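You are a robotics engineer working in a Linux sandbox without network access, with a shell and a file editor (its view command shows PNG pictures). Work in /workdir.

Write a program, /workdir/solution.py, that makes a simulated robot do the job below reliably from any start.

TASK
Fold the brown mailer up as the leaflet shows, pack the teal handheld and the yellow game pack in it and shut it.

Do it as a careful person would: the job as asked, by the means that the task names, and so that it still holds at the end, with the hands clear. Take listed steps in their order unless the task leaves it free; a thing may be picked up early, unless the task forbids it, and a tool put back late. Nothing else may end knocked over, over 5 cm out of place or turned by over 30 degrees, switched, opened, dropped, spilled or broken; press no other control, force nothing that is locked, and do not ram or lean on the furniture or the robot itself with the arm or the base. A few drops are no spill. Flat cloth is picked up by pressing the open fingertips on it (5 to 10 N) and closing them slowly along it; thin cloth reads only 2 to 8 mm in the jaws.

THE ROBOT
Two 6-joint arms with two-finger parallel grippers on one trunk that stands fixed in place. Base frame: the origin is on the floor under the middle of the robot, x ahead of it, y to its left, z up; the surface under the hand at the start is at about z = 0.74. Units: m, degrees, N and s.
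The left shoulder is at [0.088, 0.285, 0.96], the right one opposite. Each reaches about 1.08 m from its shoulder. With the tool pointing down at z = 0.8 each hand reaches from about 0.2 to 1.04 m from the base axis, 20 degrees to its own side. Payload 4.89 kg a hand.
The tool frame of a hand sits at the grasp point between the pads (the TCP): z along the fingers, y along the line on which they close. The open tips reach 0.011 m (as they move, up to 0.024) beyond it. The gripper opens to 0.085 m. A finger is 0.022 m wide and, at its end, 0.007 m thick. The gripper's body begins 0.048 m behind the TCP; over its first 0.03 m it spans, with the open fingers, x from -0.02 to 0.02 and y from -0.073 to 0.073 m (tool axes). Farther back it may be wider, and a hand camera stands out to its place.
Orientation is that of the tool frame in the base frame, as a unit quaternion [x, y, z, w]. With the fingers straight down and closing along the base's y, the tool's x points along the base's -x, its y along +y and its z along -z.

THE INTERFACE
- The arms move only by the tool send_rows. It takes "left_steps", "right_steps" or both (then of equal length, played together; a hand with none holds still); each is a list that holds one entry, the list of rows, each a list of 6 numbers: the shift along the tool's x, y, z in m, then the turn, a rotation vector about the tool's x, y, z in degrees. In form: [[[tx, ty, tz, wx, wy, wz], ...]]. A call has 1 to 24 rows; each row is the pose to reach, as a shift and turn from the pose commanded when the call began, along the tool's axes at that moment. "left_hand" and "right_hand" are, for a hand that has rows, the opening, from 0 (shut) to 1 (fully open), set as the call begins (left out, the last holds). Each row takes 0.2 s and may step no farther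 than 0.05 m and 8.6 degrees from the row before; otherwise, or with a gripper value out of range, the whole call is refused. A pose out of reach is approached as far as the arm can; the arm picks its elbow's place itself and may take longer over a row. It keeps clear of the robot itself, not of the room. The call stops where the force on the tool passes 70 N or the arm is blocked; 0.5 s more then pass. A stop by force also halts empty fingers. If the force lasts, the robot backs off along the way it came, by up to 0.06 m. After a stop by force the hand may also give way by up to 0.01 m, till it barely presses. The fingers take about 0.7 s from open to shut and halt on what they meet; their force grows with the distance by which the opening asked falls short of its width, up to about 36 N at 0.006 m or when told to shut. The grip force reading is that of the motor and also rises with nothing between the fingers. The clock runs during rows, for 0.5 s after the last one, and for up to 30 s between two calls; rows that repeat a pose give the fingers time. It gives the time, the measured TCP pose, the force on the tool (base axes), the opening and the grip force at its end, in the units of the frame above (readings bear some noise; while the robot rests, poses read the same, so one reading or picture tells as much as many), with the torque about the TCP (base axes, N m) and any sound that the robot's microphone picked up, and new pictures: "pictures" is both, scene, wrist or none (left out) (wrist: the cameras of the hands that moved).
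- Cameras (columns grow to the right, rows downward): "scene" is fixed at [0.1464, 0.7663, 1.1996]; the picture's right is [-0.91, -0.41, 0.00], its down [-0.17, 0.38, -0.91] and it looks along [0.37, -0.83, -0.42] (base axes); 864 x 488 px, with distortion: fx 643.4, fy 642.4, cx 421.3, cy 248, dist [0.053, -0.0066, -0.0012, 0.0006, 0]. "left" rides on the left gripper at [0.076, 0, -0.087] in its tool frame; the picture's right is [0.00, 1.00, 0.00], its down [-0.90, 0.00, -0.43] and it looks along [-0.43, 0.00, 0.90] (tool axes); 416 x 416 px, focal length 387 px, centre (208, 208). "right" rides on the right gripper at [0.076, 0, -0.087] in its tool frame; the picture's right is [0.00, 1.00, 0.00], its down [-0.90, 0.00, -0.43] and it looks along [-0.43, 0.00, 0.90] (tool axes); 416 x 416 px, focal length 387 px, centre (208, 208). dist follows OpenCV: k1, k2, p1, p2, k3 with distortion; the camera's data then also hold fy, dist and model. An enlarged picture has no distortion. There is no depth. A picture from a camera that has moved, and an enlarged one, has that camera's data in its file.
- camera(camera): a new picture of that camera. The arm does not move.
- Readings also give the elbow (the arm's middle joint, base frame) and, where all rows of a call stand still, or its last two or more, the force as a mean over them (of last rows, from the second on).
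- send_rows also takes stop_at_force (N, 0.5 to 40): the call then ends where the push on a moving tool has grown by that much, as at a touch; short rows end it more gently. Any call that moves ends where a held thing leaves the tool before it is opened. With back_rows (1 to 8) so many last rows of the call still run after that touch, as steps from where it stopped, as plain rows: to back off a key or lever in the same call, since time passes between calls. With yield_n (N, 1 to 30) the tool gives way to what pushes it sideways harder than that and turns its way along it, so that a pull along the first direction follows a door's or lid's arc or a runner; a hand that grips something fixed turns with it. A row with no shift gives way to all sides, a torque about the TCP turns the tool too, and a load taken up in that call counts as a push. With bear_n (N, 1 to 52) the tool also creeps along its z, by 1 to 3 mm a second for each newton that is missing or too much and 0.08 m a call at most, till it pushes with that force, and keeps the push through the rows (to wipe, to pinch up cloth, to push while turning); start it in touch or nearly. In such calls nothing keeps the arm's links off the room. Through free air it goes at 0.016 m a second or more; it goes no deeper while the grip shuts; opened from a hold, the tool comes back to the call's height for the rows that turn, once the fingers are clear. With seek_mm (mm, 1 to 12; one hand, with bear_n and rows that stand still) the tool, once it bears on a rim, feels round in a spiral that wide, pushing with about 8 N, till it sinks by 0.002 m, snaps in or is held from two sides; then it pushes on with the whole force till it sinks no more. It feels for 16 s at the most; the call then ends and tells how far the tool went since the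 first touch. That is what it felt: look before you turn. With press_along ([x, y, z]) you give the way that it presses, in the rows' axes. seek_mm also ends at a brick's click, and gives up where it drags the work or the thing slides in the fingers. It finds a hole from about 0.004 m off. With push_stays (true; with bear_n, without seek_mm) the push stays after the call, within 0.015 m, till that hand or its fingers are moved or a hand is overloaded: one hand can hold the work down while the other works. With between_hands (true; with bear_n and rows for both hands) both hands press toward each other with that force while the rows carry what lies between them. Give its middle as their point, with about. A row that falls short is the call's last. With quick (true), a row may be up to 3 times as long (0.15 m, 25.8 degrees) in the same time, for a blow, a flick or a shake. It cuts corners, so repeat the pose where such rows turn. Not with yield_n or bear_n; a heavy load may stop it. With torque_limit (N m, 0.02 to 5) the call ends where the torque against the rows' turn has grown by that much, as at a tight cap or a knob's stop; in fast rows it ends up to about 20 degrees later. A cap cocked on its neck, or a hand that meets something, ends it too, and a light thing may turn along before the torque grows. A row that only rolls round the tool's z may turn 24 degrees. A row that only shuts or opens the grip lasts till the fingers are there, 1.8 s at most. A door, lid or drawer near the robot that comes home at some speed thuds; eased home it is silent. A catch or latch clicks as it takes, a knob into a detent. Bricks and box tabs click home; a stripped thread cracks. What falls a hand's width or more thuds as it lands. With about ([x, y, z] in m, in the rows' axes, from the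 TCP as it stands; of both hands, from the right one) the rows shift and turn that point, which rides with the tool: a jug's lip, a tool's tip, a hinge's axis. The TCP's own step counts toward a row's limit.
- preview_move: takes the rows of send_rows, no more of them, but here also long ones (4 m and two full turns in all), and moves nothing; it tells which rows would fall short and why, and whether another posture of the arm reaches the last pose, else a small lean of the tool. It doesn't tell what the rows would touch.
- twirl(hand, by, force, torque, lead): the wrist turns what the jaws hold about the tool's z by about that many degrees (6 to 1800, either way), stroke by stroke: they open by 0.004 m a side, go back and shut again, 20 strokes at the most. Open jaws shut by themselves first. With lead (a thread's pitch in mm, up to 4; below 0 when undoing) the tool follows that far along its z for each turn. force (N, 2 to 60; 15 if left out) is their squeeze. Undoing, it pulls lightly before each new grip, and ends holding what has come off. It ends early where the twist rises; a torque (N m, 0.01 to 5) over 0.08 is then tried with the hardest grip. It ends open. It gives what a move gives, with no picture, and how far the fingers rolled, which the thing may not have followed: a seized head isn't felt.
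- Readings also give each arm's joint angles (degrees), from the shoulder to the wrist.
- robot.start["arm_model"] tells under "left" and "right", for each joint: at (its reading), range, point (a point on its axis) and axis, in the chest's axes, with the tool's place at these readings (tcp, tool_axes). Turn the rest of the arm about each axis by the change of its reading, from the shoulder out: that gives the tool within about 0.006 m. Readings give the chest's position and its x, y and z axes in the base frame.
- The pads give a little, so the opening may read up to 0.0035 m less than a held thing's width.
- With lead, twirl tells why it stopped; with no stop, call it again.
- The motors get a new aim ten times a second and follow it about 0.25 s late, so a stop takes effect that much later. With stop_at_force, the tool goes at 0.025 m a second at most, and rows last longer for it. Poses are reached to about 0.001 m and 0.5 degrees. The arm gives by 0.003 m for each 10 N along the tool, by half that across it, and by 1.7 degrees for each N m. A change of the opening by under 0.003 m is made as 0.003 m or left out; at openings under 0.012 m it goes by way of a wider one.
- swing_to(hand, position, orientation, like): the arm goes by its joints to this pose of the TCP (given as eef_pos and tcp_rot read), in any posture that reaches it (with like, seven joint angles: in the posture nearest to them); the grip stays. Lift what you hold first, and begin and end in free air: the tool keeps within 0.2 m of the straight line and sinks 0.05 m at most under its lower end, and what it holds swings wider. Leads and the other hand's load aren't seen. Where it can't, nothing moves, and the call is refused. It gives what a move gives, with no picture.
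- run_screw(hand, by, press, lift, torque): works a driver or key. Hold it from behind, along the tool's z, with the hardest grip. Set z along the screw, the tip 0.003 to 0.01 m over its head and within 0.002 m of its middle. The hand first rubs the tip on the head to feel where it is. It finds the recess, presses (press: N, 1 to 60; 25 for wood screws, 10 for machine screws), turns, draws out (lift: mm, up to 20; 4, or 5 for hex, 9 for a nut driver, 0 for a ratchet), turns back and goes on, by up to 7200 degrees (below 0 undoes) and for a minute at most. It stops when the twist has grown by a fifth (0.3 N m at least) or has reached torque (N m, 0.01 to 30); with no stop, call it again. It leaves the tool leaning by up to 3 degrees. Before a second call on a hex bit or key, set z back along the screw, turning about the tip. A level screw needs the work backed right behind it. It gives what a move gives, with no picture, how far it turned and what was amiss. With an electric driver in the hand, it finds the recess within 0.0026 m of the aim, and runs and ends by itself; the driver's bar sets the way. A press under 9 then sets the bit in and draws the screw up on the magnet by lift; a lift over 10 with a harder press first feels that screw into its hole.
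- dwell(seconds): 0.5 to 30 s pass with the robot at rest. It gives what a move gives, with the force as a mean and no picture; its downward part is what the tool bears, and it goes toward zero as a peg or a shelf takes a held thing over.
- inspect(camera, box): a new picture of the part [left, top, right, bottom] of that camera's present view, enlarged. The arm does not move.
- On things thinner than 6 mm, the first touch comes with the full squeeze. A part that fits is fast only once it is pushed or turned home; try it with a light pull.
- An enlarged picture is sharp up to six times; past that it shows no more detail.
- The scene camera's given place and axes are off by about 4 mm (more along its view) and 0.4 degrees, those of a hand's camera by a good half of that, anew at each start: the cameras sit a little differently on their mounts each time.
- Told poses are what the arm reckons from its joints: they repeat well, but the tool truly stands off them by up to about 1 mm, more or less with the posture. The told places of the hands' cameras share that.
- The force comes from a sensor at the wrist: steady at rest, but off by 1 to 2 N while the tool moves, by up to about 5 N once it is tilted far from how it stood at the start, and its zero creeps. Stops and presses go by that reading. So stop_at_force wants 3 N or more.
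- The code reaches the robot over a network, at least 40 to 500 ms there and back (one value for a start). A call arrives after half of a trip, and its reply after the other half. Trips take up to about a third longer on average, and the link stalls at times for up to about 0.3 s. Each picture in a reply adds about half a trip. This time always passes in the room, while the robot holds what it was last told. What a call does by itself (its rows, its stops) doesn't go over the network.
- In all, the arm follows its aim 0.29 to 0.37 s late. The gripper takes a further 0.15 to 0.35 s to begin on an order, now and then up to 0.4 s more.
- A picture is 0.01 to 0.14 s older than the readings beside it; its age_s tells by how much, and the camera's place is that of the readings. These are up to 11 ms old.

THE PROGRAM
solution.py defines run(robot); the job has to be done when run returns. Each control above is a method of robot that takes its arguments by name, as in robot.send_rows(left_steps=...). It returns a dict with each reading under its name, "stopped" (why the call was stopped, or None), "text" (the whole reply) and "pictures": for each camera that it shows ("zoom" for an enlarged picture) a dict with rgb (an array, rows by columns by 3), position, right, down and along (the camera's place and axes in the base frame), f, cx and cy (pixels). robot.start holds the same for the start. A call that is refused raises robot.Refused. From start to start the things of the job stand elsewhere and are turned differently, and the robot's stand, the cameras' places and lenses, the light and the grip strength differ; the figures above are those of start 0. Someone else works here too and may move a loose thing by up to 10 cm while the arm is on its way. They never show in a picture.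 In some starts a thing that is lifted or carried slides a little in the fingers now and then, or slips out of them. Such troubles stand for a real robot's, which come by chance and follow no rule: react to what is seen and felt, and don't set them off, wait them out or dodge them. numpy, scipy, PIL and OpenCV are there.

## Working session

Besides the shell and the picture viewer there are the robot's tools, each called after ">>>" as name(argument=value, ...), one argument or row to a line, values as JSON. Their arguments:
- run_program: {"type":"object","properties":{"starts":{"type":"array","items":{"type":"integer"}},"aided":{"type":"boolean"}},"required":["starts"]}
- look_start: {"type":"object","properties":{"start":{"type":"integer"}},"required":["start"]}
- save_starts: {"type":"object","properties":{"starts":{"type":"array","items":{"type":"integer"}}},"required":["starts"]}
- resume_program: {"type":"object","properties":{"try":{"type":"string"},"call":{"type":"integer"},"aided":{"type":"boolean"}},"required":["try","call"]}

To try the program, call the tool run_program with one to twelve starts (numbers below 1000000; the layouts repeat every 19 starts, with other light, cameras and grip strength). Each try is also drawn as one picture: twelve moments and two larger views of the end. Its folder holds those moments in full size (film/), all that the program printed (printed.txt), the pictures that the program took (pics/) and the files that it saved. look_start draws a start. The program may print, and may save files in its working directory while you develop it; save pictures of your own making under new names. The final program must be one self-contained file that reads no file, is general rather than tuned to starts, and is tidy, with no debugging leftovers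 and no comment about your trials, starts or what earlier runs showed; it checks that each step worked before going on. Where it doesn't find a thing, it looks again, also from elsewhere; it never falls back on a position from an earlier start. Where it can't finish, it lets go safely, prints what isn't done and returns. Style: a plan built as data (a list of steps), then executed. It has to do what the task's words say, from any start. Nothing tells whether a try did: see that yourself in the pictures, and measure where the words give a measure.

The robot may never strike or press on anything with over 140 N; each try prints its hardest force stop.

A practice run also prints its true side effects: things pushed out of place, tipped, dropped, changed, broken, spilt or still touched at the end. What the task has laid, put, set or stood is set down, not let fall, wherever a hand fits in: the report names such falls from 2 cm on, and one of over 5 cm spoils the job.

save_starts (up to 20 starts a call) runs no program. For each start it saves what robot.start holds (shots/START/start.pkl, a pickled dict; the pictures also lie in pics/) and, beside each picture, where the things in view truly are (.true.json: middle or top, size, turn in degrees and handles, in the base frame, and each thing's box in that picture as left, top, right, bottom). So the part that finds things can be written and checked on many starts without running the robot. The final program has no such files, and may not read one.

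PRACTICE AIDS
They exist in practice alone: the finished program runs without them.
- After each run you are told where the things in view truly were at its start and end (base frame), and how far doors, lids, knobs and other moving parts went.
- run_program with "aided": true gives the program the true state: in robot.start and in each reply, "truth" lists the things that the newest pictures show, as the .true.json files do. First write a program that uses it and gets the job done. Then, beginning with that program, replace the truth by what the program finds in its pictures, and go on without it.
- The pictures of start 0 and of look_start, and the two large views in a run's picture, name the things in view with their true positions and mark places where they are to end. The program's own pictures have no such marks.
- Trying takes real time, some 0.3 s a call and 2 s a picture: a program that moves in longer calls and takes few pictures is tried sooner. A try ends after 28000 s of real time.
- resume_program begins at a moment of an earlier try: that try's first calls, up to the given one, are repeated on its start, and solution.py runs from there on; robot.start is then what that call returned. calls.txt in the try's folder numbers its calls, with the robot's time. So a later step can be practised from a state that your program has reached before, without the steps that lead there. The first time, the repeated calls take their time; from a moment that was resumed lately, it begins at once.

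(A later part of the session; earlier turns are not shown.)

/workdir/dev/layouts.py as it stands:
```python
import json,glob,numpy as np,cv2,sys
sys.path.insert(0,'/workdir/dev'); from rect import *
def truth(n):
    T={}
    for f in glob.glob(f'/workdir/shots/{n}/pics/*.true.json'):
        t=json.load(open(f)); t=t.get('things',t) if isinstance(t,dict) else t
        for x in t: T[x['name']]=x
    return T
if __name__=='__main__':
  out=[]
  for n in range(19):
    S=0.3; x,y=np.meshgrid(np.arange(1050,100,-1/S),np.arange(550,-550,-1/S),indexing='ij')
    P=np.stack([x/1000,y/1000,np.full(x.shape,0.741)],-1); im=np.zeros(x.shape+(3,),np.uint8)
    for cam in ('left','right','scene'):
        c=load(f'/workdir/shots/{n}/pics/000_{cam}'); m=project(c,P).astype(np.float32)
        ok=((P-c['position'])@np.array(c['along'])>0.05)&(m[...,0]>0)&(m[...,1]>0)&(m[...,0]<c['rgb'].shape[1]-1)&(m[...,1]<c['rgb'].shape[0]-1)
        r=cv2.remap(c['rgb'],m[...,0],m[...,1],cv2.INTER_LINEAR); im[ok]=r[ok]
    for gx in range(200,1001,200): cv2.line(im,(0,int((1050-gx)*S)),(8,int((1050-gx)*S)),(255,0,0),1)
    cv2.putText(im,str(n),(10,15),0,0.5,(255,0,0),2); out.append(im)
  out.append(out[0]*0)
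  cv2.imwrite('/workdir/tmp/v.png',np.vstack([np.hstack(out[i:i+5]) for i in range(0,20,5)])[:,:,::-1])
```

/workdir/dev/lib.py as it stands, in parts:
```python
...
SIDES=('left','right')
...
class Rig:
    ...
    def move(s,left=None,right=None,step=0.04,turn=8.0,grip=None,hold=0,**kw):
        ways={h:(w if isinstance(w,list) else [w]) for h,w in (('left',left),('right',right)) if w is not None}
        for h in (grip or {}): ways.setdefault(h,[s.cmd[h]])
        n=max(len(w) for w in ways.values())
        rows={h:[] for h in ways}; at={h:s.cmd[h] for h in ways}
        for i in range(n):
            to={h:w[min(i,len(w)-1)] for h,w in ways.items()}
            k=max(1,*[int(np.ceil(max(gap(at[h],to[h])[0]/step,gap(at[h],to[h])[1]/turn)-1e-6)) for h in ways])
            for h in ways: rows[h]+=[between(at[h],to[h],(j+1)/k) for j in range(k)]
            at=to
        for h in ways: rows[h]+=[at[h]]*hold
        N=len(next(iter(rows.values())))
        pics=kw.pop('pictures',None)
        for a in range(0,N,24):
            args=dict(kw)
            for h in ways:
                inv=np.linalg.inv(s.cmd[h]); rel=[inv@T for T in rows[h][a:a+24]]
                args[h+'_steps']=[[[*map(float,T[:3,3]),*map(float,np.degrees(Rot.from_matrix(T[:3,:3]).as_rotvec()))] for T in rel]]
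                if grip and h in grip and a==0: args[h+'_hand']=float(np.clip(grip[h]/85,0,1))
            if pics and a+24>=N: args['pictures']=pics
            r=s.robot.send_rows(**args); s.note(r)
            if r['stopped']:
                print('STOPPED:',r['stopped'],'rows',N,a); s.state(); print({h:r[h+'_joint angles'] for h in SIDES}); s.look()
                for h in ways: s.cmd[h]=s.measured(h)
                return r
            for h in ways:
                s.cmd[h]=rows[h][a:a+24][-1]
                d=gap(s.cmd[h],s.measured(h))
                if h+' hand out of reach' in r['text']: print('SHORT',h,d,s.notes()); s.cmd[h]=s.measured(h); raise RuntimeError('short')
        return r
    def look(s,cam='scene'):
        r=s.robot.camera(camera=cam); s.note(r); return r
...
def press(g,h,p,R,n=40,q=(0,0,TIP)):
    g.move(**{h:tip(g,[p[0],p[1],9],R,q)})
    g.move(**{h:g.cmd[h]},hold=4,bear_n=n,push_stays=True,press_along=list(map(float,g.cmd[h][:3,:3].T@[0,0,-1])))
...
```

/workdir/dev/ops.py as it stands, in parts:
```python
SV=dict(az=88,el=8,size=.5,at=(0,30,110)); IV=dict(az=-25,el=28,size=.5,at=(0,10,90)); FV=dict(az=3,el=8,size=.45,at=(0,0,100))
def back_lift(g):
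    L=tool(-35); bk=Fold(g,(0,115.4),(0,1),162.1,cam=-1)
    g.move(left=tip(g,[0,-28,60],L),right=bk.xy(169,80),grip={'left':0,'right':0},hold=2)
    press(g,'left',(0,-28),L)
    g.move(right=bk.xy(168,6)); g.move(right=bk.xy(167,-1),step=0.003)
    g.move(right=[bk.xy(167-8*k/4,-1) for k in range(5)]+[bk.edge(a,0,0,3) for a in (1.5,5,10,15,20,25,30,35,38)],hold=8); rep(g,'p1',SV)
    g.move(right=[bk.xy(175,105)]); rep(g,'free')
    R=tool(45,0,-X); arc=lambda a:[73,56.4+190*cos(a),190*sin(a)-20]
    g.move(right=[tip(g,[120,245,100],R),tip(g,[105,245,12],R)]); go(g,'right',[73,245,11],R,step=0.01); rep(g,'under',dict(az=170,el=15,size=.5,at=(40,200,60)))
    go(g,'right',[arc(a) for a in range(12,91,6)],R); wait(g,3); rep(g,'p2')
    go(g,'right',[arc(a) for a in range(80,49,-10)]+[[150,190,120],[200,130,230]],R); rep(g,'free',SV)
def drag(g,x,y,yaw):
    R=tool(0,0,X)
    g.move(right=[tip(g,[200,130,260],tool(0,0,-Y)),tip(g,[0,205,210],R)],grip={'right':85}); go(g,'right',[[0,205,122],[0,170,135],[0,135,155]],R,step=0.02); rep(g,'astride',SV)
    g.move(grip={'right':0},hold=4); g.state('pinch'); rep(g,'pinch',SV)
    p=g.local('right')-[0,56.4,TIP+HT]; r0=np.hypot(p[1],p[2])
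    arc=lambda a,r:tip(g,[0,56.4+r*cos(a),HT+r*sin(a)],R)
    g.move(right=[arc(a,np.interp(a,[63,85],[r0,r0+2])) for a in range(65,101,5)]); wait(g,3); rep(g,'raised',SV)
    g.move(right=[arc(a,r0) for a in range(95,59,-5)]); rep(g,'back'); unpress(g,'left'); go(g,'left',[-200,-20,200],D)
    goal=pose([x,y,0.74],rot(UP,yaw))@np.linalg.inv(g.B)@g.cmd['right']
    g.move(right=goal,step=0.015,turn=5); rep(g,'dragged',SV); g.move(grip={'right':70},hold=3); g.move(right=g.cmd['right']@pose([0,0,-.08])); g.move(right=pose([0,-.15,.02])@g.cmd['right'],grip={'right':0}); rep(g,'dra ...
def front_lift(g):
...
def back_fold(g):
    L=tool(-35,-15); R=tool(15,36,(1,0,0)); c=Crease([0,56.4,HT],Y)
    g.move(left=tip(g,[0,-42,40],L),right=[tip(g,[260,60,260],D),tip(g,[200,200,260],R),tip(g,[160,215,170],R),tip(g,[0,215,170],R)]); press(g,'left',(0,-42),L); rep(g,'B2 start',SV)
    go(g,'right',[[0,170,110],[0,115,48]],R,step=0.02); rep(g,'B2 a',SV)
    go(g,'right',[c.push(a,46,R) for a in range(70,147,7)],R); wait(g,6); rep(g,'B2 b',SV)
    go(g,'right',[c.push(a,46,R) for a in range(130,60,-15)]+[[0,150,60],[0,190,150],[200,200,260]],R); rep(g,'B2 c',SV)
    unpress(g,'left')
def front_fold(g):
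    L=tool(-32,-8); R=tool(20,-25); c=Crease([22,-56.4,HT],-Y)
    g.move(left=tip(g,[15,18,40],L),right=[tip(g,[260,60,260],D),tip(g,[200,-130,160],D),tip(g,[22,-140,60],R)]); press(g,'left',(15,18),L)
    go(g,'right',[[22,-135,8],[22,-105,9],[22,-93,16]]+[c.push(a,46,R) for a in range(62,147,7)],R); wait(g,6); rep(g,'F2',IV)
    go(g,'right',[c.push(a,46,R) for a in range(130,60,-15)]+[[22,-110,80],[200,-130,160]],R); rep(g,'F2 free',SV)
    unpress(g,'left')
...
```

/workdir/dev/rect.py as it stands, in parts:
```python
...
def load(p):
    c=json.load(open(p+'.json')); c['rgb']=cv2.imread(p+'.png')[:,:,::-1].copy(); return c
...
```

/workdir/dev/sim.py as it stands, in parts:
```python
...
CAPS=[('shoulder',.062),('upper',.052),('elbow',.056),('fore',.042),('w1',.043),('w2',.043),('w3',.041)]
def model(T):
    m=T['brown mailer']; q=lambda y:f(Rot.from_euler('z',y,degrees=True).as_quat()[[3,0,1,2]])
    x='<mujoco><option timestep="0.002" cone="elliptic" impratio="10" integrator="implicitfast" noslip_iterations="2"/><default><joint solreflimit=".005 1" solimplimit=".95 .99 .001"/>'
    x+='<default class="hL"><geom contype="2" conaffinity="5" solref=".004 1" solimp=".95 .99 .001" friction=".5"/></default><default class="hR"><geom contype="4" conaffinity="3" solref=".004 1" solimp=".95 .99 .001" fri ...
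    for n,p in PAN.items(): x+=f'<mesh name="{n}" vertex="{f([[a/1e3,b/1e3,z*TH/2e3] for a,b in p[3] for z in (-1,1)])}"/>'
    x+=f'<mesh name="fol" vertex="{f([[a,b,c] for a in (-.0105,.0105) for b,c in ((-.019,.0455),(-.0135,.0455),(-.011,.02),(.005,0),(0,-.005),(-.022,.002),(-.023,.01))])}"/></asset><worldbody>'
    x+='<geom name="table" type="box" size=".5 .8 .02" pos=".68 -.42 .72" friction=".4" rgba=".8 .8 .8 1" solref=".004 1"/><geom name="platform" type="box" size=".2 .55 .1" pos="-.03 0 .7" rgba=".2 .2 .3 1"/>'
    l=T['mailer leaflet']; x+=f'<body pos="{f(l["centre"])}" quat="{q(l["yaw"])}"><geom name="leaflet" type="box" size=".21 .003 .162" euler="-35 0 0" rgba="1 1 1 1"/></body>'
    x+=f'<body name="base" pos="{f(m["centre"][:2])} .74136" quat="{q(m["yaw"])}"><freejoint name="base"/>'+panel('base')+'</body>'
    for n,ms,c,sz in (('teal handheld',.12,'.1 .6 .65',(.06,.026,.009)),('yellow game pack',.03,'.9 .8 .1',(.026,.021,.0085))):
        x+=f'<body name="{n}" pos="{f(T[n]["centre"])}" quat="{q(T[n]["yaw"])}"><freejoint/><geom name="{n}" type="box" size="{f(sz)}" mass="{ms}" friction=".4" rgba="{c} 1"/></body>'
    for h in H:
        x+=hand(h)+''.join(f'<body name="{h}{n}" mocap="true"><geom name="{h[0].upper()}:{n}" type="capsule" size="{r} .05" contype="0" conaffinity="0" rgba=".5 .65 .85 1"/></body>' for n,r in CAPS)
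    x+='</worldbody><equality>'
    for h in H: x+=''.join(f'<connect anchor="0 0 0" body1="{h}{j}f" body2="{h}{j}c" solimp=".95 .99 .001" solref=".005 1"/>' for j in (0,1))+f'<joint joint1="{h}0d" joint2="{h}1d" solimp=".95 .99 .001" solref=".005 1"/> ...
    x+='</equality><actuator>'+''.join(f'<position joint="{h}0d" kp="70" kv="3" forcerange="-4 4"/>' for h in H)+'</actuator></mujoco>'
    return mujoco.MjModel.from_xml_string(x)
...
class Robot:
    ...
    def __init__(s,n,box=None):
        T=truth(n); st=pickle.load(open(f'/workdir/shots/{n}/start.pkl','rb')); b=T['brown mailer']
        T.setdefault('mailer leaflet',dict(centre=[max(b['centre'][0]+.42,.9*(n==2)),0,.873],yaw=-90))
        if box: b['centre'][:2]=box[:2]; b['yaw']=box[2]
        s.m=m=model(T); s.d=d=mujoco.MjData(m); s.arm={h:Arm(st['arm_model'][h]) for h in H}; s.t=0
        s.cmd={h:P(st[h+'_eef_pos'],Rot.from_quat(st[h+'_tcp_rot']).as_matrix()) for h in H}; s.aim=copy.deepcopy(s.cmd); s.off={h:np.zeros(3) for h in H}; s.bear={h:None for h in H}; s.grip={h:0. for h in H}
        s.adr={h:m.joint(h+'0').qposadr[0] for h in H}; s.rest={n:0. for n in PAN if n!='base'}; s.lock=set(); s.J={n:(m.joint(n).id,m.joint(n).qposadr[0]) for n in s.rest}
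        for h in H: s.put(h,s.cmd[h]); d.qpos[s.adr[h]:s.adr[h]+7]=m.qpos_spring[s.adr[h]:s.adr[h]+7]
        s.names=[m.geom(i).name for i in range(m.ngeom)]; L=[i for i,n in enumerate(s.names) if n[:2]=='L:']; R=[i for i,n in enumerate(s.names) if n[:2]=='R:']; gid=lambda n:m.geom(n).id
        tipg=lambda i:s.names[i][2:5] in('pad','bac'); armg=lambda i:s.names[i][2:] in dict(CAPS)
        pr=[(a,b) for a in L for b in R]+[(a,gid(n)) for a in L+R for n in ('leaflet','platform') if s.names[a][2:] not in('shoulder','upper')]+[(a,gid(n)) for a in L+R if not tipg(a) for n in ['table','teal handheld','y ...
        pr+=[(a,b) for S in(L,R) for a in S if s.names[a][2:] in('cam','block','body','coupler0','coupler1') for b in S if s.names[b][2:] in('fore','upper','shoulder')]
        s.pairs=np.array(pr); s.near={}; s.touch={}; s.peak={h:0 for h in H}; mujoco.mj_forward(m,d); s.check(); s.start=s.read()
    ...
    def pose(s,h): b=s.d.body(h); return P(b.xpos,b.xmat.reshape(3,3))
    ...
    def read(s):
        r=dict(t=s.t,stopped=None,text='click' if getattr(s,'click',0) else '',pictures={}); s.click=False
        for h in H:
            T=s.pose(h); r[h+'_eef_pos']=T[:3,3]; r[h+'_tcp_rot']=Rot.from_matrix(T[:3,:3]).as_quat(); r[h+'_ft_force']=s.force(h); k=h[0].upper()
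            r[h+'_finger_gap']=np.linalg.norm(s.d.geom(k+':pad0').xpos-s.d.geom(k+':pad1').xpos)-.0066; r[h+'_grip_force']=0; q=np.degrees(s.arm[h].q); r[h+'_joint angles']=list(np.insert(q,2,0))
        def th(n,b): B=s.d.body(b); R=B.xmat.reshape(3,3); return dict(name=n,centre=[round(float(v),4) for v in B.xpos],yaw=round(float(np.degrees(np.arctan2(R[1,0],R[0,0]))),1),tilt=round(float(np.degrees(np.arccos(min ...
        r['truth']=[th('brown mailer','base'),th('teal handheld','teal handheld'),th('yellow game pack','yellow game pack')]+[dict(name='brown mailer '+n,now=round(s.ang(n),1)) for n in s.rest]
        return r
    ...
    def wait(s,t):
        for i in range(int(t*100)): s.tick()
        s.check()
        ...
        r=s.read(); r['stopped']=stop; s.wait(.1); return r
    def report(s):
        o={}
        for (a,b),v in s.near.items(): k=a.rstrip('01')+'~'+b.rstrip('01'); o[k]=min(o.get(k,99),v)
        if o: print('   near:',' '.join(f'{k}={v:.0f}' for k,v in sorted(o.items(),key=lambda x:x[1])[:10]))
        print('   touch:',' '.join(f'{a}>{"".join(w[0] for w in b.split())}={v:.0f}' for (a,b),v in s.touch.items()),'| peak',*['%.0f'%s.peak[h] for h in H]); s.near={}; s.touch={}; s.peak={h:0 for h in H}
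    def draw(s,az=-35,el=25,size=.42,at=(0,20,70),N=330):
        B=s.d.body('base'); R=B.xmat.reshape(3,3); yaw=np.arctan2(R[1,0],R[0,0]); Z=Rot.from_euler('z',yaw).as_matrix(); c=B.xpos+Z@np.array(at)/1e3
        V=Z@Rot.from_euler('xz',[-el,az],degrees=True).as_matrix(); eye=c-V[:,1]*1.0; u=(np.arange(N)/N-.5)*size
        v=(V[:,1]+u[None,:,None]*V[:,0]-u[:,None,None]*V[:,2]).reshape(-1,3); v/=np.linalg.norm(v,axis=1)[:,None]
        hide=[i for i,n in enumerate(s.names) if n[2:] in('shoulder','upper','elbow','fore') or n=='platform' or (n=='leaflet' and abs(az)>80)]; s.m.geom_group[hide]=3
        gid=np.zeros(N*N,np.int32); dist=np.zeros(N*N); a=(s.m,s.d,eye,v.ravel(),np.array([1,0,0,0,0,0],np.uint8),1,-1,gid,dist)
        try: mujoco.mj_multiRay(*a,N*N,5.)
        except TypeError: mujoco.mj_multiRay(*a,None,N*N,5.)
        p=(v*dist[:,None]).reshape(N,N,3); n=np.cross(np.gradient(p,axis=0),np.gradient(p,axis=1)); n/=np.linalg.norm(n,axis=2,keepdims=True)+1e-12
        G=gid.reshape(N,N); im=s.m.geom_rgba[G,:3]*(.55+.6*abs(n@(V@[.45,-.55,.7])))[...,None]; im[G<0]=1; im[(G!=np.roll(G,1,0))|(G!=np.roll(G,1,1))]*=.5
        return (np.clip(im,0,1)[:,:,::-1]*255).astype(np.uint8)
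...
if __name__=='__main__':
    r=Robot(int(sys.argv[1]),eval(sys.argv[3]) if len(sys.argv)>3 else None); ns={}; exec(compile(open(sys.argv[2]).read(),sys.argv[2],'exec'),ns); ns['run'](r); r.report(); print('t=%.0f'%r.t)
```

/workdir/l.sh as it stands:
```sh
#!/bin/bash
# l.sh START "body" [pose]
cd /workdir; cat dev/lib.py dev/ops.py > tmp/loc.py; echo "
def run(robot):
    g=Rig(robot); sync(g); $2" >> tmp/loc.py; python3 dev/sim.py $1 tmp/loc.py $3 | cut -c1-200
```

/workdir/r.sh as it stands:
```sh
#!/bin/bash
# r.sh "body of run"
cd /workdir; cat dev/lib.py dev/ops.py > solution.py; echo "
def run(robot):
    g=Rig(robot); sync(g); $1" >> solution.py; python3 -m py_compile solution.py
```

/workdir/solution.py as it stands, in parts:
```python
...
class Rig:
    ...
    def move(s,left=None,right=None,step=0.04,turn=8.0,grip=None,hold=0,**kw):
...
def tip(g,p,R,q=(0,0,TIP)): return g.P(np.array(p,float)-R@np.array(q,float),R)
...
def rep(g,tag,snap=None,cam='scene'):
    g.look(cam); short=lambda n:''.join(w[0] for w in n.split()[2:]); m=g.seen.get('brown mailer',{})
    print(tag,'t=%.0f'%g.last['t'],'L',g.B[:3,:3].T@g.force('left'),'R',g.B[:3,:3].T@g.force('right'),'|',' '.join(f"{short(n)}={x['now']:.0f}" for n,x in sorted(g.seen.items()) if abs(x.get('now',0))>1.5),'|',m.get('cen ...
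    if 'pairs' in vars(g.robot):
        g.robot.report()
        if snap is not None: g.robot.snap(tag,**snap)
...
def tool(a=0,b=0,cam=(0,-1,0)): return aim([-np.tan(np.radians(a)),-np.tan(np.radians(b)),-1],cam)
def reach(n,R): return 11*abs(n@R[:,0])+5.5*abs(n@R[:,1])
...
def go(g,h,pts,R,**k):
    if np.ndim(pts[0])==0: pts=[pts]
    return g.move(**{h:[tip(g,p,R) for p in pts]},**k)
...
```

View /workdir/tmp/m.png

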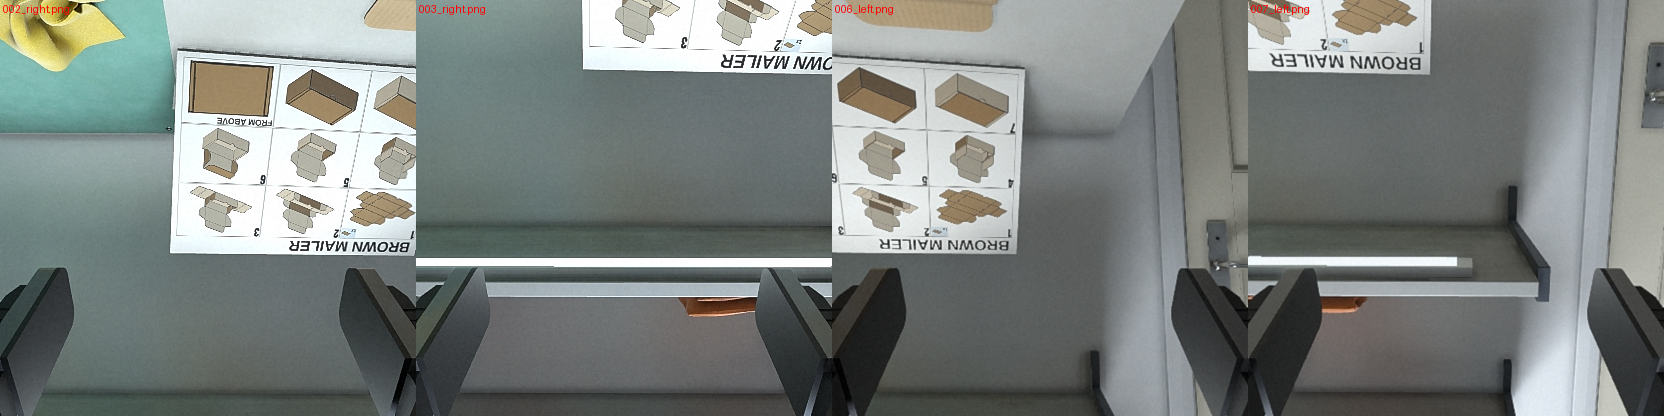

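```bash
cd /workdir && python3 - <<'E'
import json,numpy as np
np.set_printoptions(precision=3,suppress=True)
def ray(n,u,v):
    c=json.load(open(f'runs/023_start4/pics/{n}.json')); 
    d=np.array(c['along'])+np.array(c['right'])*(u-c['cx'])/c['f']+np.array(c['down'])*(v-c['cy'])/c['f']; return np.array(c['position']),d
def hit(r,ax,val): p,d=r; return p+d*(val-p[ax])/d[ax]
w1=hit(ray('002_right',60,133),2,.74); w2=hit(ray('006_left',260,136),2,.74); print('wall',w1,w2)
s=hit(ray('003_right',208,226),0,w1[0]); print('shelf at wall',s, hit(ray('002_right',60,392),0,w1[0]))
for u in (30,208,400): print('front lower',hit(ray('003_right',u,282),2,s[2]))
print('front left',hit(ray('007_left',290,282),2,s[2]))
f=hit(ray('003_right',208,282),2,s[2]); print('top',hit(ray('003_right',208,296),0,f[0]))
for x in (f[0]+.02,f[0]+.05): print('light',hit(ray('003_right',208,258),0,x),hit(ray('003_right',208,267),0,x))
print('table left back',hit(ray('006_left',282,132),2,.74))
E
```

```text
wall [ 1.134 -0.517  0.74 ] [1.152 0.314 0.74 ]
shelf at wall [ 1.134 -0.203  1.27 ] [ 1.134 -0.484  1.265]
front lower [ 0.837 -0.416  1.27 ]
front lower [ 0.836 -0.202  1.27 ]
front lower [0.835 0.027 1.27 ]
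front left [0.836 0.297 1.27 ]
top [ 0.836 -0.202  1.288]
light [ 0.856 -0.202  1.247] [ 0.856 -0.202  1.258]
light [ 0.886 -0.202  1.256] [ 0.886 -0.202  1.269]
table left back [1.128 0.358 0.74 ]
```

```bash
cd /workdir && cat dev/rect.py | head -40; python3 - <<'E'
import sys; sys.path.insert(0,'dev')
import numpy as np,cv2,pickle
from layouts import truth
for n in range(19):
    st=pickle.load(open(f'shots/{n}/start.pkl','rb')); c=st['pictures']['scene']; im=c['rgb']
    xs=np.arange(0.05,1.3,0.002); ys=np.arange(-1.2,0.5,0.002); Xg,Yg=np.meshgrid(xs,ys)
    Pw=np.stack([Xg,Yg,np.full_like(Xg,.74)],-1)-np.array(c['position'])
    z=Pw@np.array(c['along']); a=Pw@np.array(c['right'])/z; b=Pw@np.array(c['down'])/z
    k=c.get('dist',[0]*5); r2=a*a+b*b; s=1+k[0]*r2+k[1]*r2*r2
    u=a*s*c['f']+c['cx']; v=b*s*c.get('fy',c['f'])+c['cy']; u[(z<.05)|(r2>1)]=-9
    top=cv2.remap(im,u.astype('f4'),v.astype('f4'),1).astype(float)
    m=((top[...,1]-top[...,0])>18)&(top[...,1]>top[...,2]-5)&(top[...,1]>70)
    m=cv2.morphologyEx(m.astype('u1'),cv2.MORPH_OPEN,np.ones((9,9)))
    N,lab,stt,_=cv2.connectedComponentsWithStats(m); 
    if N<2: print(n,'none'); continue
    m=lab==1+np.argmax(stt[1:,4]); yl=ys[m.any(1)].max(); j=np.argmin(abs(ys-(yl-.08)))
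    b=truth(n)['brown mailer']['centre']; xf=xs[m[j]].min()
    print(n,'mat left y %.3f front x %.3f back %.3f'%(yl,xf,xs[m[j]].max()),' box-front %.3f  box-mat y %.3f'%(b[0]-xf,b[1]-yl))
E
```

```text
import json,numpy as np,cv2
def load(p):
    c=json.load(open(p+'.json')); c['rgb']=cv2.imread(p+'.png')[:,:,::-1].copy(); return c
def project(c,P):
    d=P-np.array(c['position']); z=d@np.array(c['along']); x=d@np.array(c['right'])/z; y=d@np.array(c['down'])/z
    if 'dist' in c:
        k1,k2,p1,p2,k3=c['dist']; r=x*x+y*y; k=1+k1*r+k2*r*r+k3*r**3
        x,y=x*k+2*p1*x*y+p2*(r+2*x*x),y*k+p1*(r+2*y*y)+2*p2*x*y
    return np.stack([c['f']*x+c['cx']-0.5,c.get('fy',c['f'])*y+c['cy']-0.5],-1)
def rectify(c,cx,cy,yaw,u0,u1,v0,v1,s,z=0.743,grid=10):
    a=np.radians(yaw); U=np.array([np.cos(a),np.sin(a),0]); V=np.array([-U[1],U[0],0])
    u,v=np.meshgrid(np.arange(u0,u1,1/s),np.arange(v1,v0,-1/s))
    P=np.array([cx,cy,z])+u[...,None]*U/1000+v[...,None]*V/1000
    m=project(c,P).astype(np.float32); im=cv2.remap(c['rgb'],m[...,0],m[...,1],cv2.INTER_CUBIC)
    if grid:
        o=im.copy()
        for g in range(int(np.ceil(u0/grid))*grid,u1,grid):
            x=int(round((g-u0)*s)); cv2.line(o,(x,0),(x,o.shape[0]),(0,0,255),1); cv2.putText(im,str(g),(x+1,10),0,0.35,(255,0,0))
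        for g in range(int(np.ceil(v0/grid))*grid,v1,grid):
            y=int(round((v1-g)*s)); cv2.line(o,(0,y),(o.shape[1],y),(0,0,255),1); cv2.putText(im,str(g),(0,y-1),0,0.35,(255,0,0))
        im=cv2.addWeighted(im,0.75,o,0.25,0)
    return im
0 mat left y -0.218 front x 0.360 back 0.882  box-front 0.071  box-mat y 0.295
1 mat left y -0.284 front x 0.182 back 0.814  box-front 0.207  box-mat y 0.281
2 mat left y -0.398 front x 0.748 back 0.920  box-front -0.239  box-mat y 0.277
3 mat left y -0.304 front x 0.770 back 0.848  box-front -0.371  box-mat y 0.324
4 mat left y -0.252 front x 0.792 back 0.894  box-front -0.302  box-mat y 0.342
5 mat left y -0.306 front x 0.650 back 0.768  box-front -0.282  box-mat y 0.322
6 mat left y -0.266 front x 0.642 back 0.962  box-front -0.258  box-mat y 0.316Traceback (most recent call last):
  File "<stdin>", line 17, in <module>
    return umr_minimum(a, axis, None, out, keepdims, initial, where)
ValueError: zero-size array to reduction operation minimum which has no identity
```

```bash
cd /workdir
python3 - <<'E'
s=open('dev/sim.py').read()
s=s.replace("def model(T):","def model(T,xs):").replace("    l=T['mailer leaflet'];","    x+=f'<geom name=\"shelf\" type=\"box\" size=\".15 .8 .02\" pos=\"{xs+.15} -.42 1.268\" rgba=\".6 .6 .5 1\"/>'\n    l=T['mailer leaflet'];")
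s=s.replace("        if box: b['centre']","        xs=max(.64,b['centre'][0]+.26)\n        if box: b['centre']").replace("m=model(T)","m=model(T,xs)").replace("for n in ('leaflet','platform')","for n in ('leaflet','platform','shelf')").replace("or n=='platform' or","or n in('platform','shelf') or")
s=s.replace("ns['run'](r);","ns['run'](r); r.save();")
s=s.replace("    def report(s):",'''    def save(s,n='last'):
        pickle.dump({k:v for k,v in vars(s).items() if k not in('film','start')},open(f'/workdir/tmp/state_{n}.pkl','wb'))
    def load(s,n):
        vars(s).update(pickle.load(open(f'/workdir/tmp/state_{n}.pkl','rb'))); mujoco.mj_forward(s.m,s.d); s.near={}; s.touch={}; s.start=s.read()
    def report(s):''')
s=s.replace("r=Robot(int(sys.argv[1]),eval(sys.argv[3]) if len(sys.argv)>3 else None);","r=Robot(int(sys.argv[1]) if sys.argv[1].isdigit() else 4,eval(sys.argv[3]) if len(sys.argv)>3 else None); sys.argv[1].isdigit() or r.load(sys.argv[1]);")
open('dev/sim.py','w').write(s)
s=open('dev/ops.py').read()
s=s.replace("[[150,190,120],[200,130,230]]","[[150,190,120],[200,130,170]]").replace("tip(g,[200,130,260],tool(0,0,-Y)),tip(g,[0,205,210],R)],grip={'right':85}); go(g,'right',[[0,205,122]","tip(g,[200,150,165],tool(0,0,-Y)),tip(g,[170,205,158],R),tip(g,[0,205,158],R)],grip={'right':85}); go(g,'right',[[0,205,122]")
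s=s.replace("g.cmd['right']@pose([0,0,-.08])); g.move(right=pose([0,-.15,.02])@g.cmd['right'],grip={'right':0})","[g.cmd['right']@pose([0,0,-.03]),pose([0,-.15,.03])@g.cmd['right']]); g.move(right=pose([-.12,-.05,0])@g.cmd['right'],grip={'right':0})")
s=s.replace("right=[tip(g,[260,60,260],D),tip(g,[200,200,260],R),tip(g,[160,215,170],R),tip(g,[0,215,170],R)]","right=[tip(g,[230,60,130],tool(0,0,X)),tip(g,[200,170,80],R),tip(g,[0,170,80],R)]")
s=s.replace("go(g,'right',[[0,170,110],[0,115,48]],R,step=0.02)","go(g,'right',[[0,115,48]],R,step=0.02)")
s=s.replace("for a in range(70,147,7)],R); wait(g,6); rep(g,'B2 b',SV)","for a in range(70,155,7)],R); wait(g,6); rep(g,'B2 b',SV)").replace("[[0,150,60],[0,190,150],[200,200,260]],R)","[[0,150,60],[200,160,80]],R)")
s=s.replace("right=[tip(g,[260,60,260],D),tip(g,[200,-130,160],D),tip(g,[22,-140,60],R)]","right=[tip(g,[230,60,130],tool(0,0,X)),tip(g,[200,-130,130],D),tip(g,[22,-140,60],R)]").replace("for a in range(62,147,7)],R); wait(g,6); rep(g,'F2',IV)","for a in range(63,155,7)],R); wait(g,6); rep(g,'F2',IV)")
open('dev/ops.py','w').write(s)
E
./l.sh 4 "back_lift(g); drag(g,.45,.02,-90); front_lift(g); back_fold(g); front_fold(g); robot.save('walls')" | grep -v touch; ./r.sh "back_lift(g); drag(g,.45,.02,-90); front_lift(g); back_fold(g); front_fold(g)"
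```

```text
p1 t=14 L [-2.2 -3.4 43.7] R [-0.   9.9  6.1] | l=36 tf=6 | [0.4893, 0.0886, 0.7412] -95.7 0.1
   near: R:w3~shelf=9 R:w2~shelf=14
free t=15 L [-0.6 -1.9 41.4] R [0. 0. 0.] | l=15 | [0.4896, 0.0886, 0.7412] -95.7 0.1
under t=20 L [-1.  -0.5 42.8] R [ 0.2  0.1 -0.1] | l=16 | [0.4898, 0.0885, 0.7412] -95.6 0.1
p2 t=27 L [-1.4 -0.9 40.4] R [0.5 0.8 0.9] | bw=79 l=24 | [0.4898, 0.0888, 0.7411] -95.3 0.0
free t=29 L [-2.3 -0.8 40.5] R [0. 0. 0.] | bw=39 l=15 | [0.4899, 0.0891, 0.7412] -95.2 0.1
astride t=38 L [-2.5 -0.8 40.8] R [0. 0. 0.] | bw=43 l=19 | [0.49, 0.0894, 0.7412] -94.3 0.1
pinch t=39.7 L p[-13.9 -28.   22.9] f[-2.1 -0.6 43.4] g-4.2 R p[  0.1 134.8 178.1] f[0.7 0.9 1. ] g2.1 ['']
pinch t=40 L [-3.  -0.3 45.8] R [  1.3  -9.6 -12.3] | bw=48 l=21 tf=20 | [0.4901, 0.0892, 0.7412] -94.2 0.1
   near: R:link~tuck flap=0
raised t=45 L [-5.2 -1.6 45.1] R [13.1 -1.2  7.2] | bw=88 l=19 tf=-16 | [0.4899, 0.0903, 0.7412] -94.4 0.1
   near: R:link~tuck flap=1
back t=47 L [-1.6 -0.4 39.3] R [-2.2  3.5  6.4] | bw=45 l=21 tf=24 | [0.4901, 0.0897, 0.7412] -94.5 0.1
   near: R:link~tuck flap=1
dragged t=52 L [0. 0. 0.] R [-1.   1.4  6.3] | bw=43 l=29 tf=18 | [0.4579, 0.0236, 0.7421] -90.0 0.8
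   near: R:link~tuck flap=2
drag t=56 L [0. 0. 0.] R [0. 0. 0.] | bw=44 l=15 tf=9 | [0.4491, 0.0234, 0.7414] -90.0 0.1
   near: R:link~tuck flap=-0
front t=70 L [-1.5  5.7 44. ] R [ -0.6 -14.   11.2] | bw=44 fw=48 l=14 tf=9 | [0.4501, 0.0219, 0.7411] -90.0 0.1
B2 start t=81 L [-2.1  0.2 43.8] R [0. 0. 0.] | bw=45 fw=20 l=15 tf=9 | [0.4361, 0.04, 0.7411] -82.1 0.1
   near: R:driver~tuck flap=-0 R:coupler~tuck flap=0
B2 a t=83 L [-0.9 -1.5 40.2] R [-0.1  0.8  0.3] | bw=55 fw=20 l=21 tf=9 | [0.4361, 0.0398, 0.7411] -82.1 0.1
   near: R:coupler~tuck flap=-0 R:coupler~lid=-0 R:driver~tuck flap=1 R:driver~lid=1
B2 b t=92 L [ 0.5 -6.1 36.6] R [-1.9  8.3 12.3] | bw=140 fw=20 lbe=-2 l=-57 rbe=-2 tf=9 | [0.4354, 0.0409, 0.7411] -81.6 0.1
   near: L:block~lid=-0 R:coupler~lid=-0 R:driver~lid=0
B2 c t=95 L [-2.3 -0.3 42.9] R [0. 0. 0.] | bw=84 fw=20 l=-34 tf=9 | [0.4362, 0.041, 0.741] -81.6 0.0
   near: R:coupler~lid=-0 R:coupler~tuck flap=0 R:driver~lid=0 R:driver~tuck flap=1
STOPPED: stopped by force rows 18 0
 t=105.3 L p[ 2.3 18.7 24.3] f[-3.  21.  43.2] g-4.3 R p[  30.  -129.3   38.1] f[  4.6 -63.5  31. ] g-4.1 ['']
{'left': [np.float64(18.80856082195807), np.float64(34.45857925569528), np.float64(0.0), np.float64(129.366014966953), np.float64(183.0213935177208), np.float64(62.4006768237648), np.float64(25.797450
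F2 t=111 L [-2.5 17.4 43.8] R [  8.5 -63.4  31.4] | bw=81 fw=29 l=-35 tf=9 | [0.4403, 0.0402, 0.741] -81.4 0.1
   near: L:block~lid=-0
STOPPED: stopped by force rows 14 0
 t=111.9 L p[ 2.2 18.6 24.3] f[-2.6 20.2 44. ] g-4.4 R p[  30.4 -128.1   39.3] f[  6.5 -64.4  33.5] g-4.1 ['']
{'left': [np.float64(18.784794831019607), np.float64(34.456860146664845), np.float64(0.0), np.float64(129.38100013022714), np.float64(182.9976609398457), np.float64(62.358834623886736), np.float64(25.
F2 free t=112 L [-0.6 22.5 32.2] R [  5.9 -62.8  33.1] | bw=81 fw=30 l=-35 tf=9 | [0.4405, 0.0402, 0.741] -81.4 0.1
   near: L:block~lid=0
t=113
```

```bash
cd /workdir && python3 - <<'E'
s=open('dev/ops.py').read()
s=s.replace("tip(g,[200,170,80],R),tip(g,[0,170,80],R)]); press(g,'left',(0,-42),L); rep(g,'B2 start',SV)","tip(g,[210,170,60],R)]); press(g,'left',(0,-42),L); rep(g,'B2 start',SV)")
s=s.replace("go(g,'right',[[0,115,48]],R,step=0.02)","go(g,'right',[[150,185,45],[0,175,40],[0,115,44]],R,step=0.03)").replace("[[0,150,60],[200,160,80]],R)","[[0,150,45],[200,160,60]],R)")
open('dev/ops.py','w').write(s)
s=open('dev/lib.py').read()
s=s.replace("print({h:r[h+'_joint angles'] for h in SIDES}); s.look()","s.look(); raise SystemExit")
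open('dev/lib.py','w').write(s)
E
./l.sh 4 "back_lift(g); drag(g,.45,.02,-90); front_lift(g); back_fold(g); front_fold(g); robot.save('walls')" | grep -v touch | tail -14; ./r.sh "back_lift(g); drag(g,.45,.02,-90); front_lift(g); back_fold(g); front_fold(g)"
```

```text
   near: R:link~tuck flap=-0
front t=70 L [-1.5  5.7 44. ] R [ -0.6 -14.   11.2] | bw=44 fw=48 l=14 tf=9 | [0.4501, 0.0219, 0.7411] -90.0 0.1
B2 start t=80 L [-1.8 -0.9 40.2] R [0. 0. 0.] | bw=45 fw=20 l=15 tf=9 | [0.4492, 0.0208, 0.7411] -89.8 0.1
B2 a t=83 L [-0.2 -0.3 40. ] R [-0.2  1.  -0.4] | bw=56 fw=20 l=21 tf=9 | [0.4492, 0.0206, 0.7411] -89.7 0.1
   near: R:driver~tuck flap=-0 R:driver~lid=-0 R:coupler~tuck flap=0 R:coupler~lid=0
B2 b t=93 L [-0.6 -1.2 39.8] R [ 0.1  5.8 15.5] | bw=148 fw=19 lbe=-5 l=-47 rbe=-6 tf=9 | [0.4511, 0.0201, 0.741] -89.7 0.1
   near: L:block~lid=-0 R:driver~lid=0 R:coupler~lid=1 L:block~left lid wing=2
B2 c t=96 L [ 0.   0.5 40.5] R [0. 0. 0.] | bw=89 fw=19 l=-28 tf=9 | [0.4512, 0.0201, 0.7411] -89.7 0.1
   near: R:driver~lid=-0 R:coupler~lid=0 L:block~lid=2 R:driver~tuck flap=3
F2 t=115 L [-0.7 15.2 39.9] R [ 0.6 -9.1 18.2] | bw=89 fw=145 lfe=-4 l=-28 rfe=-4 tf=8 | [0.4532, 0.0207, 0.7411] -90.0 0.1
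   near: L:link~front wall=-1 L:block~lid=0
F2 free t=118 L [-7.5  0.9 46.6] R [0. 0. 0.] | bw=90 fw=88 l=-28 tf=8 | [0.4509, 0.0219, 0.7411] -89.6 0.1
   near: L:block~lid=1
t=119
```

>>> run_program(
  starts=[4],
  aided=true,
)

```text
start 4: the program ran to its end; ended at 133 s after 69 calls; force stops 0; side effects: none; picture: runs/024_start4/film.png
truly, at the start (base frame, m): brown mailer middle [0.49, 0.09, 0.741], turned -96.0 degrees; teal handheld middle [0.609, -0.185, 0.749], turned 32.0 degrees; brown mailer inside top [0.494, 0.09, 0.743], turned -96.0 degrees; yellow game pack middle [0.657, 0.272, 0.748], turned -140.0 degrees; yellow cloth middle [0.69, -0.363, 0.756], its own corners [[0.665, -0.295, 0.741], [0.614, -0.378, 0.741], [0.744, -0.483, 0.741], [0.784, -0.305, 0.741]], 34% lying open; brown mailer right lid wing middle [0.649, -0.034, 0.741], turned to 0.0 degrees (shut 90.0, open 0.0); brown mailer right back ear middle [0.561, -0.036, 0.741], turned to 0.0 degrees (shut 90.0, open 0.0); brown mailer right inner wall middle [0.469, -0.1, 0.741], turned to 0.0 degrees (shut 90.0, open 0.0); mailer leaflet middle [0.927, -0.043, 0.873], turned -97.0 degrees; brown mailer right wall top middle [0.473, -0.068, 0.741], turned to 0.0 degrees (shut 90.0, open 0.0); brown mailer left inner wall middle [0.51, 0.279, 0.741], turned to 0.0 degrees (shut 90.0, open 0.0); brown mailer right outer wall middle [0.476, -0.035, 0.741], turned to -0.0 degrees (shut 90.0, open 0.0); brown mailer left wall top middle [0.507, 0.247, 0.741], turned to 0.0 degrees (shut 90.0, open 0.0); brown mailer left back ear middle [0.586, 0.198, 0.741], turned to 0.0 degrees (shut 90.0, open 0.0); brown mailer left lid wing middle [0.671, 0.177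, 0.741], turned to 0.0 degrees (shut 90.0, open 0.0); brown mailer left outer wall middle [0.503, 0.215, 0.741], turned to -0.0 degrees (shut 90.0, open 0.0)
truly, at the end (base frame, m): brown mailer middle [0.463, 0.019, 0.741], turned -95.0 degrees; teal handheld middle [0.609, -0.185, 0.749], turned 32.0 degrees; brown mailer inside top [0.467, 0.019, 0.743], turned -95.0 degrees; yellow game pack middle [0.657, 0.272, 0.748], turned -140.0 degrees; brown mailer back wall middle [0.524, 0.014, 0.771], turned to 79.8 degrees (shut 90.0, open 0.0); brown mailer lid middle [0.554, 0.011, 0.849], turned to -16.6 degrees (shut 90.0, open 0.0); brown mailer front wall middle [0.377, 0.027, 0.742], turned to 1.8 degrees (shut 90.0, open 0.0); brown mailer right back ear middle [0.516, -0.103, 0.769], turned to -6.4 degrees (shut 90.0, open 0.0); brown mailer right outer wall middle [0.451, -0.105, 0.742], turned to 0.2 degrees (shut 90.0, open 0.0); brown mailer left outer wall middle [0.474, 0.144, 0.742], turned to 0.2 degrees (shut 90.0, open 0.0); brown mailer right lid wing middle [0.545, -0.095, 0.849], turned to -0.0 degrees (shut 90.0, open 0.0); brown mailer left lid wing middle [0.564, 0.117, 0.849], turned to -0.0 degrees (shut 90.0, open 0.0); brown mailer right front ear middle [0.368, -0.09, 0.742], turned to 0.2 degrees (shut 90.0, open 0.0); brown mailer left front ear middle [0.389, 0.144, 0.742], turned to 0.0 degrees (shut 90.0, open 0.0); brown mailer right wall top middle [0.448, -0.138, 0.742], turned to -0.0 degrees (shut 90.0, open 0.0); brown mailer left wall top middle [0.477, 0.177, 0.742], turned to -0.0 degrees (shut 90.0, open 0.0)
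truly, parts that move: brown mailer right lid wing turns from 90 (shut) to 0 (open) degrees: 0 at the start, 0 to 0 on the way, -0 at the end; brown mailer right back ear turns from 90 (shut) to 0 (open) degrees: 0 at the start, -19.5 to 0 on the way, -6.4 at the end; brown mailer right inner wall turns from 90 (shut) to 0 (open) degrees: 0 at the start, 0 to 0 on the way, -0 at the end; brown mailer right wall top turns from 90 (shut) to 0 (open) degrees: 0 at the start, 0 to 0 on the way, -0 at the end; brown mailer left inner wall turns from 90 (shut) to 0 (open) degrees: 0 at the start, 0 to 0 on the way, -0 at the end; brown mailer right outer wall turns from 90 (shut) to 0 (open) degrees: -0 at the start, -0 to 0.3 on the way, 0.2 at the end; brown mailer left wall top turns from 90 (shut) to 0 (open) degrees: 0 at the start, 0 to 0 on the way, -0 at the end; brown mailer left back ear turns from 90 (shut) to 0 (open) degrees: 0 at the start, -19.5 to 0 on the way, -6.4 at the end
p1 t=15 L [ 1.4 -8.  39.8] R [-0.8  7.2  3.5] | l=34 tf=9 | [0.49, 0.09, 0.741] -96.0 0
free t=16 L [ 1.6 -7.7 39.9] R [-0.1 -0.1 -0.1] |  | [0.49, 0.09, 0.741] -96.0 0
under t=22 L [ 1.4 -7.2 39.6] R [ 2.4 -0.2 -0.9] | l=14 | [0.49, 0.09, 0.741] -96.0 0
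p2 t=29 L [ 1.2 -6.9 39.4] R [1.6 0.8 1. ] | bw=74 l=30 | [0.49, 0.09, 0.741] -96.0 0
free t=32 L [ 1.5 -6.8 39.3] R [ 0.3 -1.  -0.3] | bw=36 l=14 | [0.49, 0.09, 0.741] -96.0 0
astride t=43 L [ 0.9 -5.9 39.4] R [ 0.6 -0.2 -0.6] | bw=44 l=18 | [0.49, 0.09, 0.741] -96.0 0
pinch t=45.6 L p[-13.9 -27.3  23.2] f[ 1.4 -6.  39. ] g0.0 R p[  1.3 134.2 177.4] f[ 1.1 -2.5  0.2] g2.9 
pinch t=46 L [ 1.4 -6.  39. ] R [ 1.1 -2.5  0.2] | bw=49 l=21 tf=20 | [0.49, 0.09, 0.741] -96.0 0
raised t=52 L [ 1.3 -6.1 39.3] R [-0.3  3.1 -4.5] | bw=90 l=14 tf=-14 | [0.49, 0.09, 0.741] -96.0 0
back t=54 L [ 1.5 -5.8 39.3] R [ 0.1 -2.8 -1.4] | bw=46 l=20 tf=22 | [0.49, 0.09, 0.741] -96.0 0
dragged t=59 L [ 0.1  0.3 -0.6] R [-2.2 -0.1  2.9] | bw=45 l=24 tf=21 | [0.455, 0.022, 0.742] -91.0 0
drag t=66 L [ 0.3  0.7 -0.4] R [ 1.2 -0.7 -0.1] | l=15 tf=9 | [0.462, 0.02, 0.741] -95.0 0
front t=81 L [-0.5 -8.  41.6] R [-0.2 -0.8 -0.4] | bw=45 fw=2 l=14 | [0.462, 0.02, 0.741] -95.0 0
B2 start t=92 L [ 0.5 -4.2 40.8] R [ 3.3  0.4 -0.5] | bw=45 fw=2 | [0.462, 0.02, 0.741] -95.0 0
B2 a t=96 L [ 0.6 -4.2 41.1] R [ 3.   1.2 -0.9] | bw=59 fw=2 l=16 tf=9 | [0.462, 0.02, 0.742] -95.0 0
B2 b t=106 L [ 0.4 -5.5 41.2] R [ 4.5 12.5 10.4] | bw=144 fw=3 l=-37 rbe=-20 tf=9 | [0.462, 0.02, 0.741] -95.0 0
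B2 c t=110 L [-0.8 -4.1 40.5] R [ 3.6  0.4 -1.2] | bw=80 fw=3 lbe=-6 l=-17 rbe=-6 | [0.462, 0.02, 0.742] -95.0 0
F2 t=129 L [-1.2 -6.7 40.4] R [-1.1 -1.   1.1] | bw=80 fw=2 l=-17 rbe=-6 tf=9 | [0.463, 0.02, 0.741] -95.0 0
F2 free t=132 L [-1.8 -5.8 40.1] R [-0.9 -1.3  2.2] | bw=80 fw=2 l=-17 rbe=-6 | [0.463, 0.019, 0.741] -95.0 0
```

```bash
cd /workdir && sed -n '34,47p' runs/024_start4/calls.txt | tr '\n' ';'; ./r.sh "L=tool(-40); fr=Fold(g,(22,-56.4),(0,-1),58.8)
    print(g.T['brown mailer'], g.T.get('brown mailer front wall'))
    g.move(left=tip(g,[22,42,40],L),grip={'left':0})
    g.move(right=[tip(g,[200,-130,160],D),fr.xy(68,80)])
    press(g,'left',(22,42),L)
    g.move(right=fr.xy(66,6)); g.move(right=fr.xy(63,-1),step=0.003); g.state('down')
    for x in (60,58,56,54.3): g.move(right=fr.xy(x,-1)); g.state(str(x))
    g.look('right')
    for a in (4,8,16,24): g.move(right=fr.edge(a,0.5,0,4.5)); g.state(str(a)); rep(g,'')"
```

```text
34 62.9 s send_rows;35 64.6 s send_rows;36 66.1 s send_rows;37 66.1 s camera;38 66.2 s camera;39 68.7 s send_rows;40 72.8 s send_rows;41 73.7 s send_rows;42 75.4 s send_rows;43 76.5 s send_rows;44 77.8 s send_rows;45 80.7 s send_rows;46 80.7 s camera;47 83.7 s send_rows;
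```

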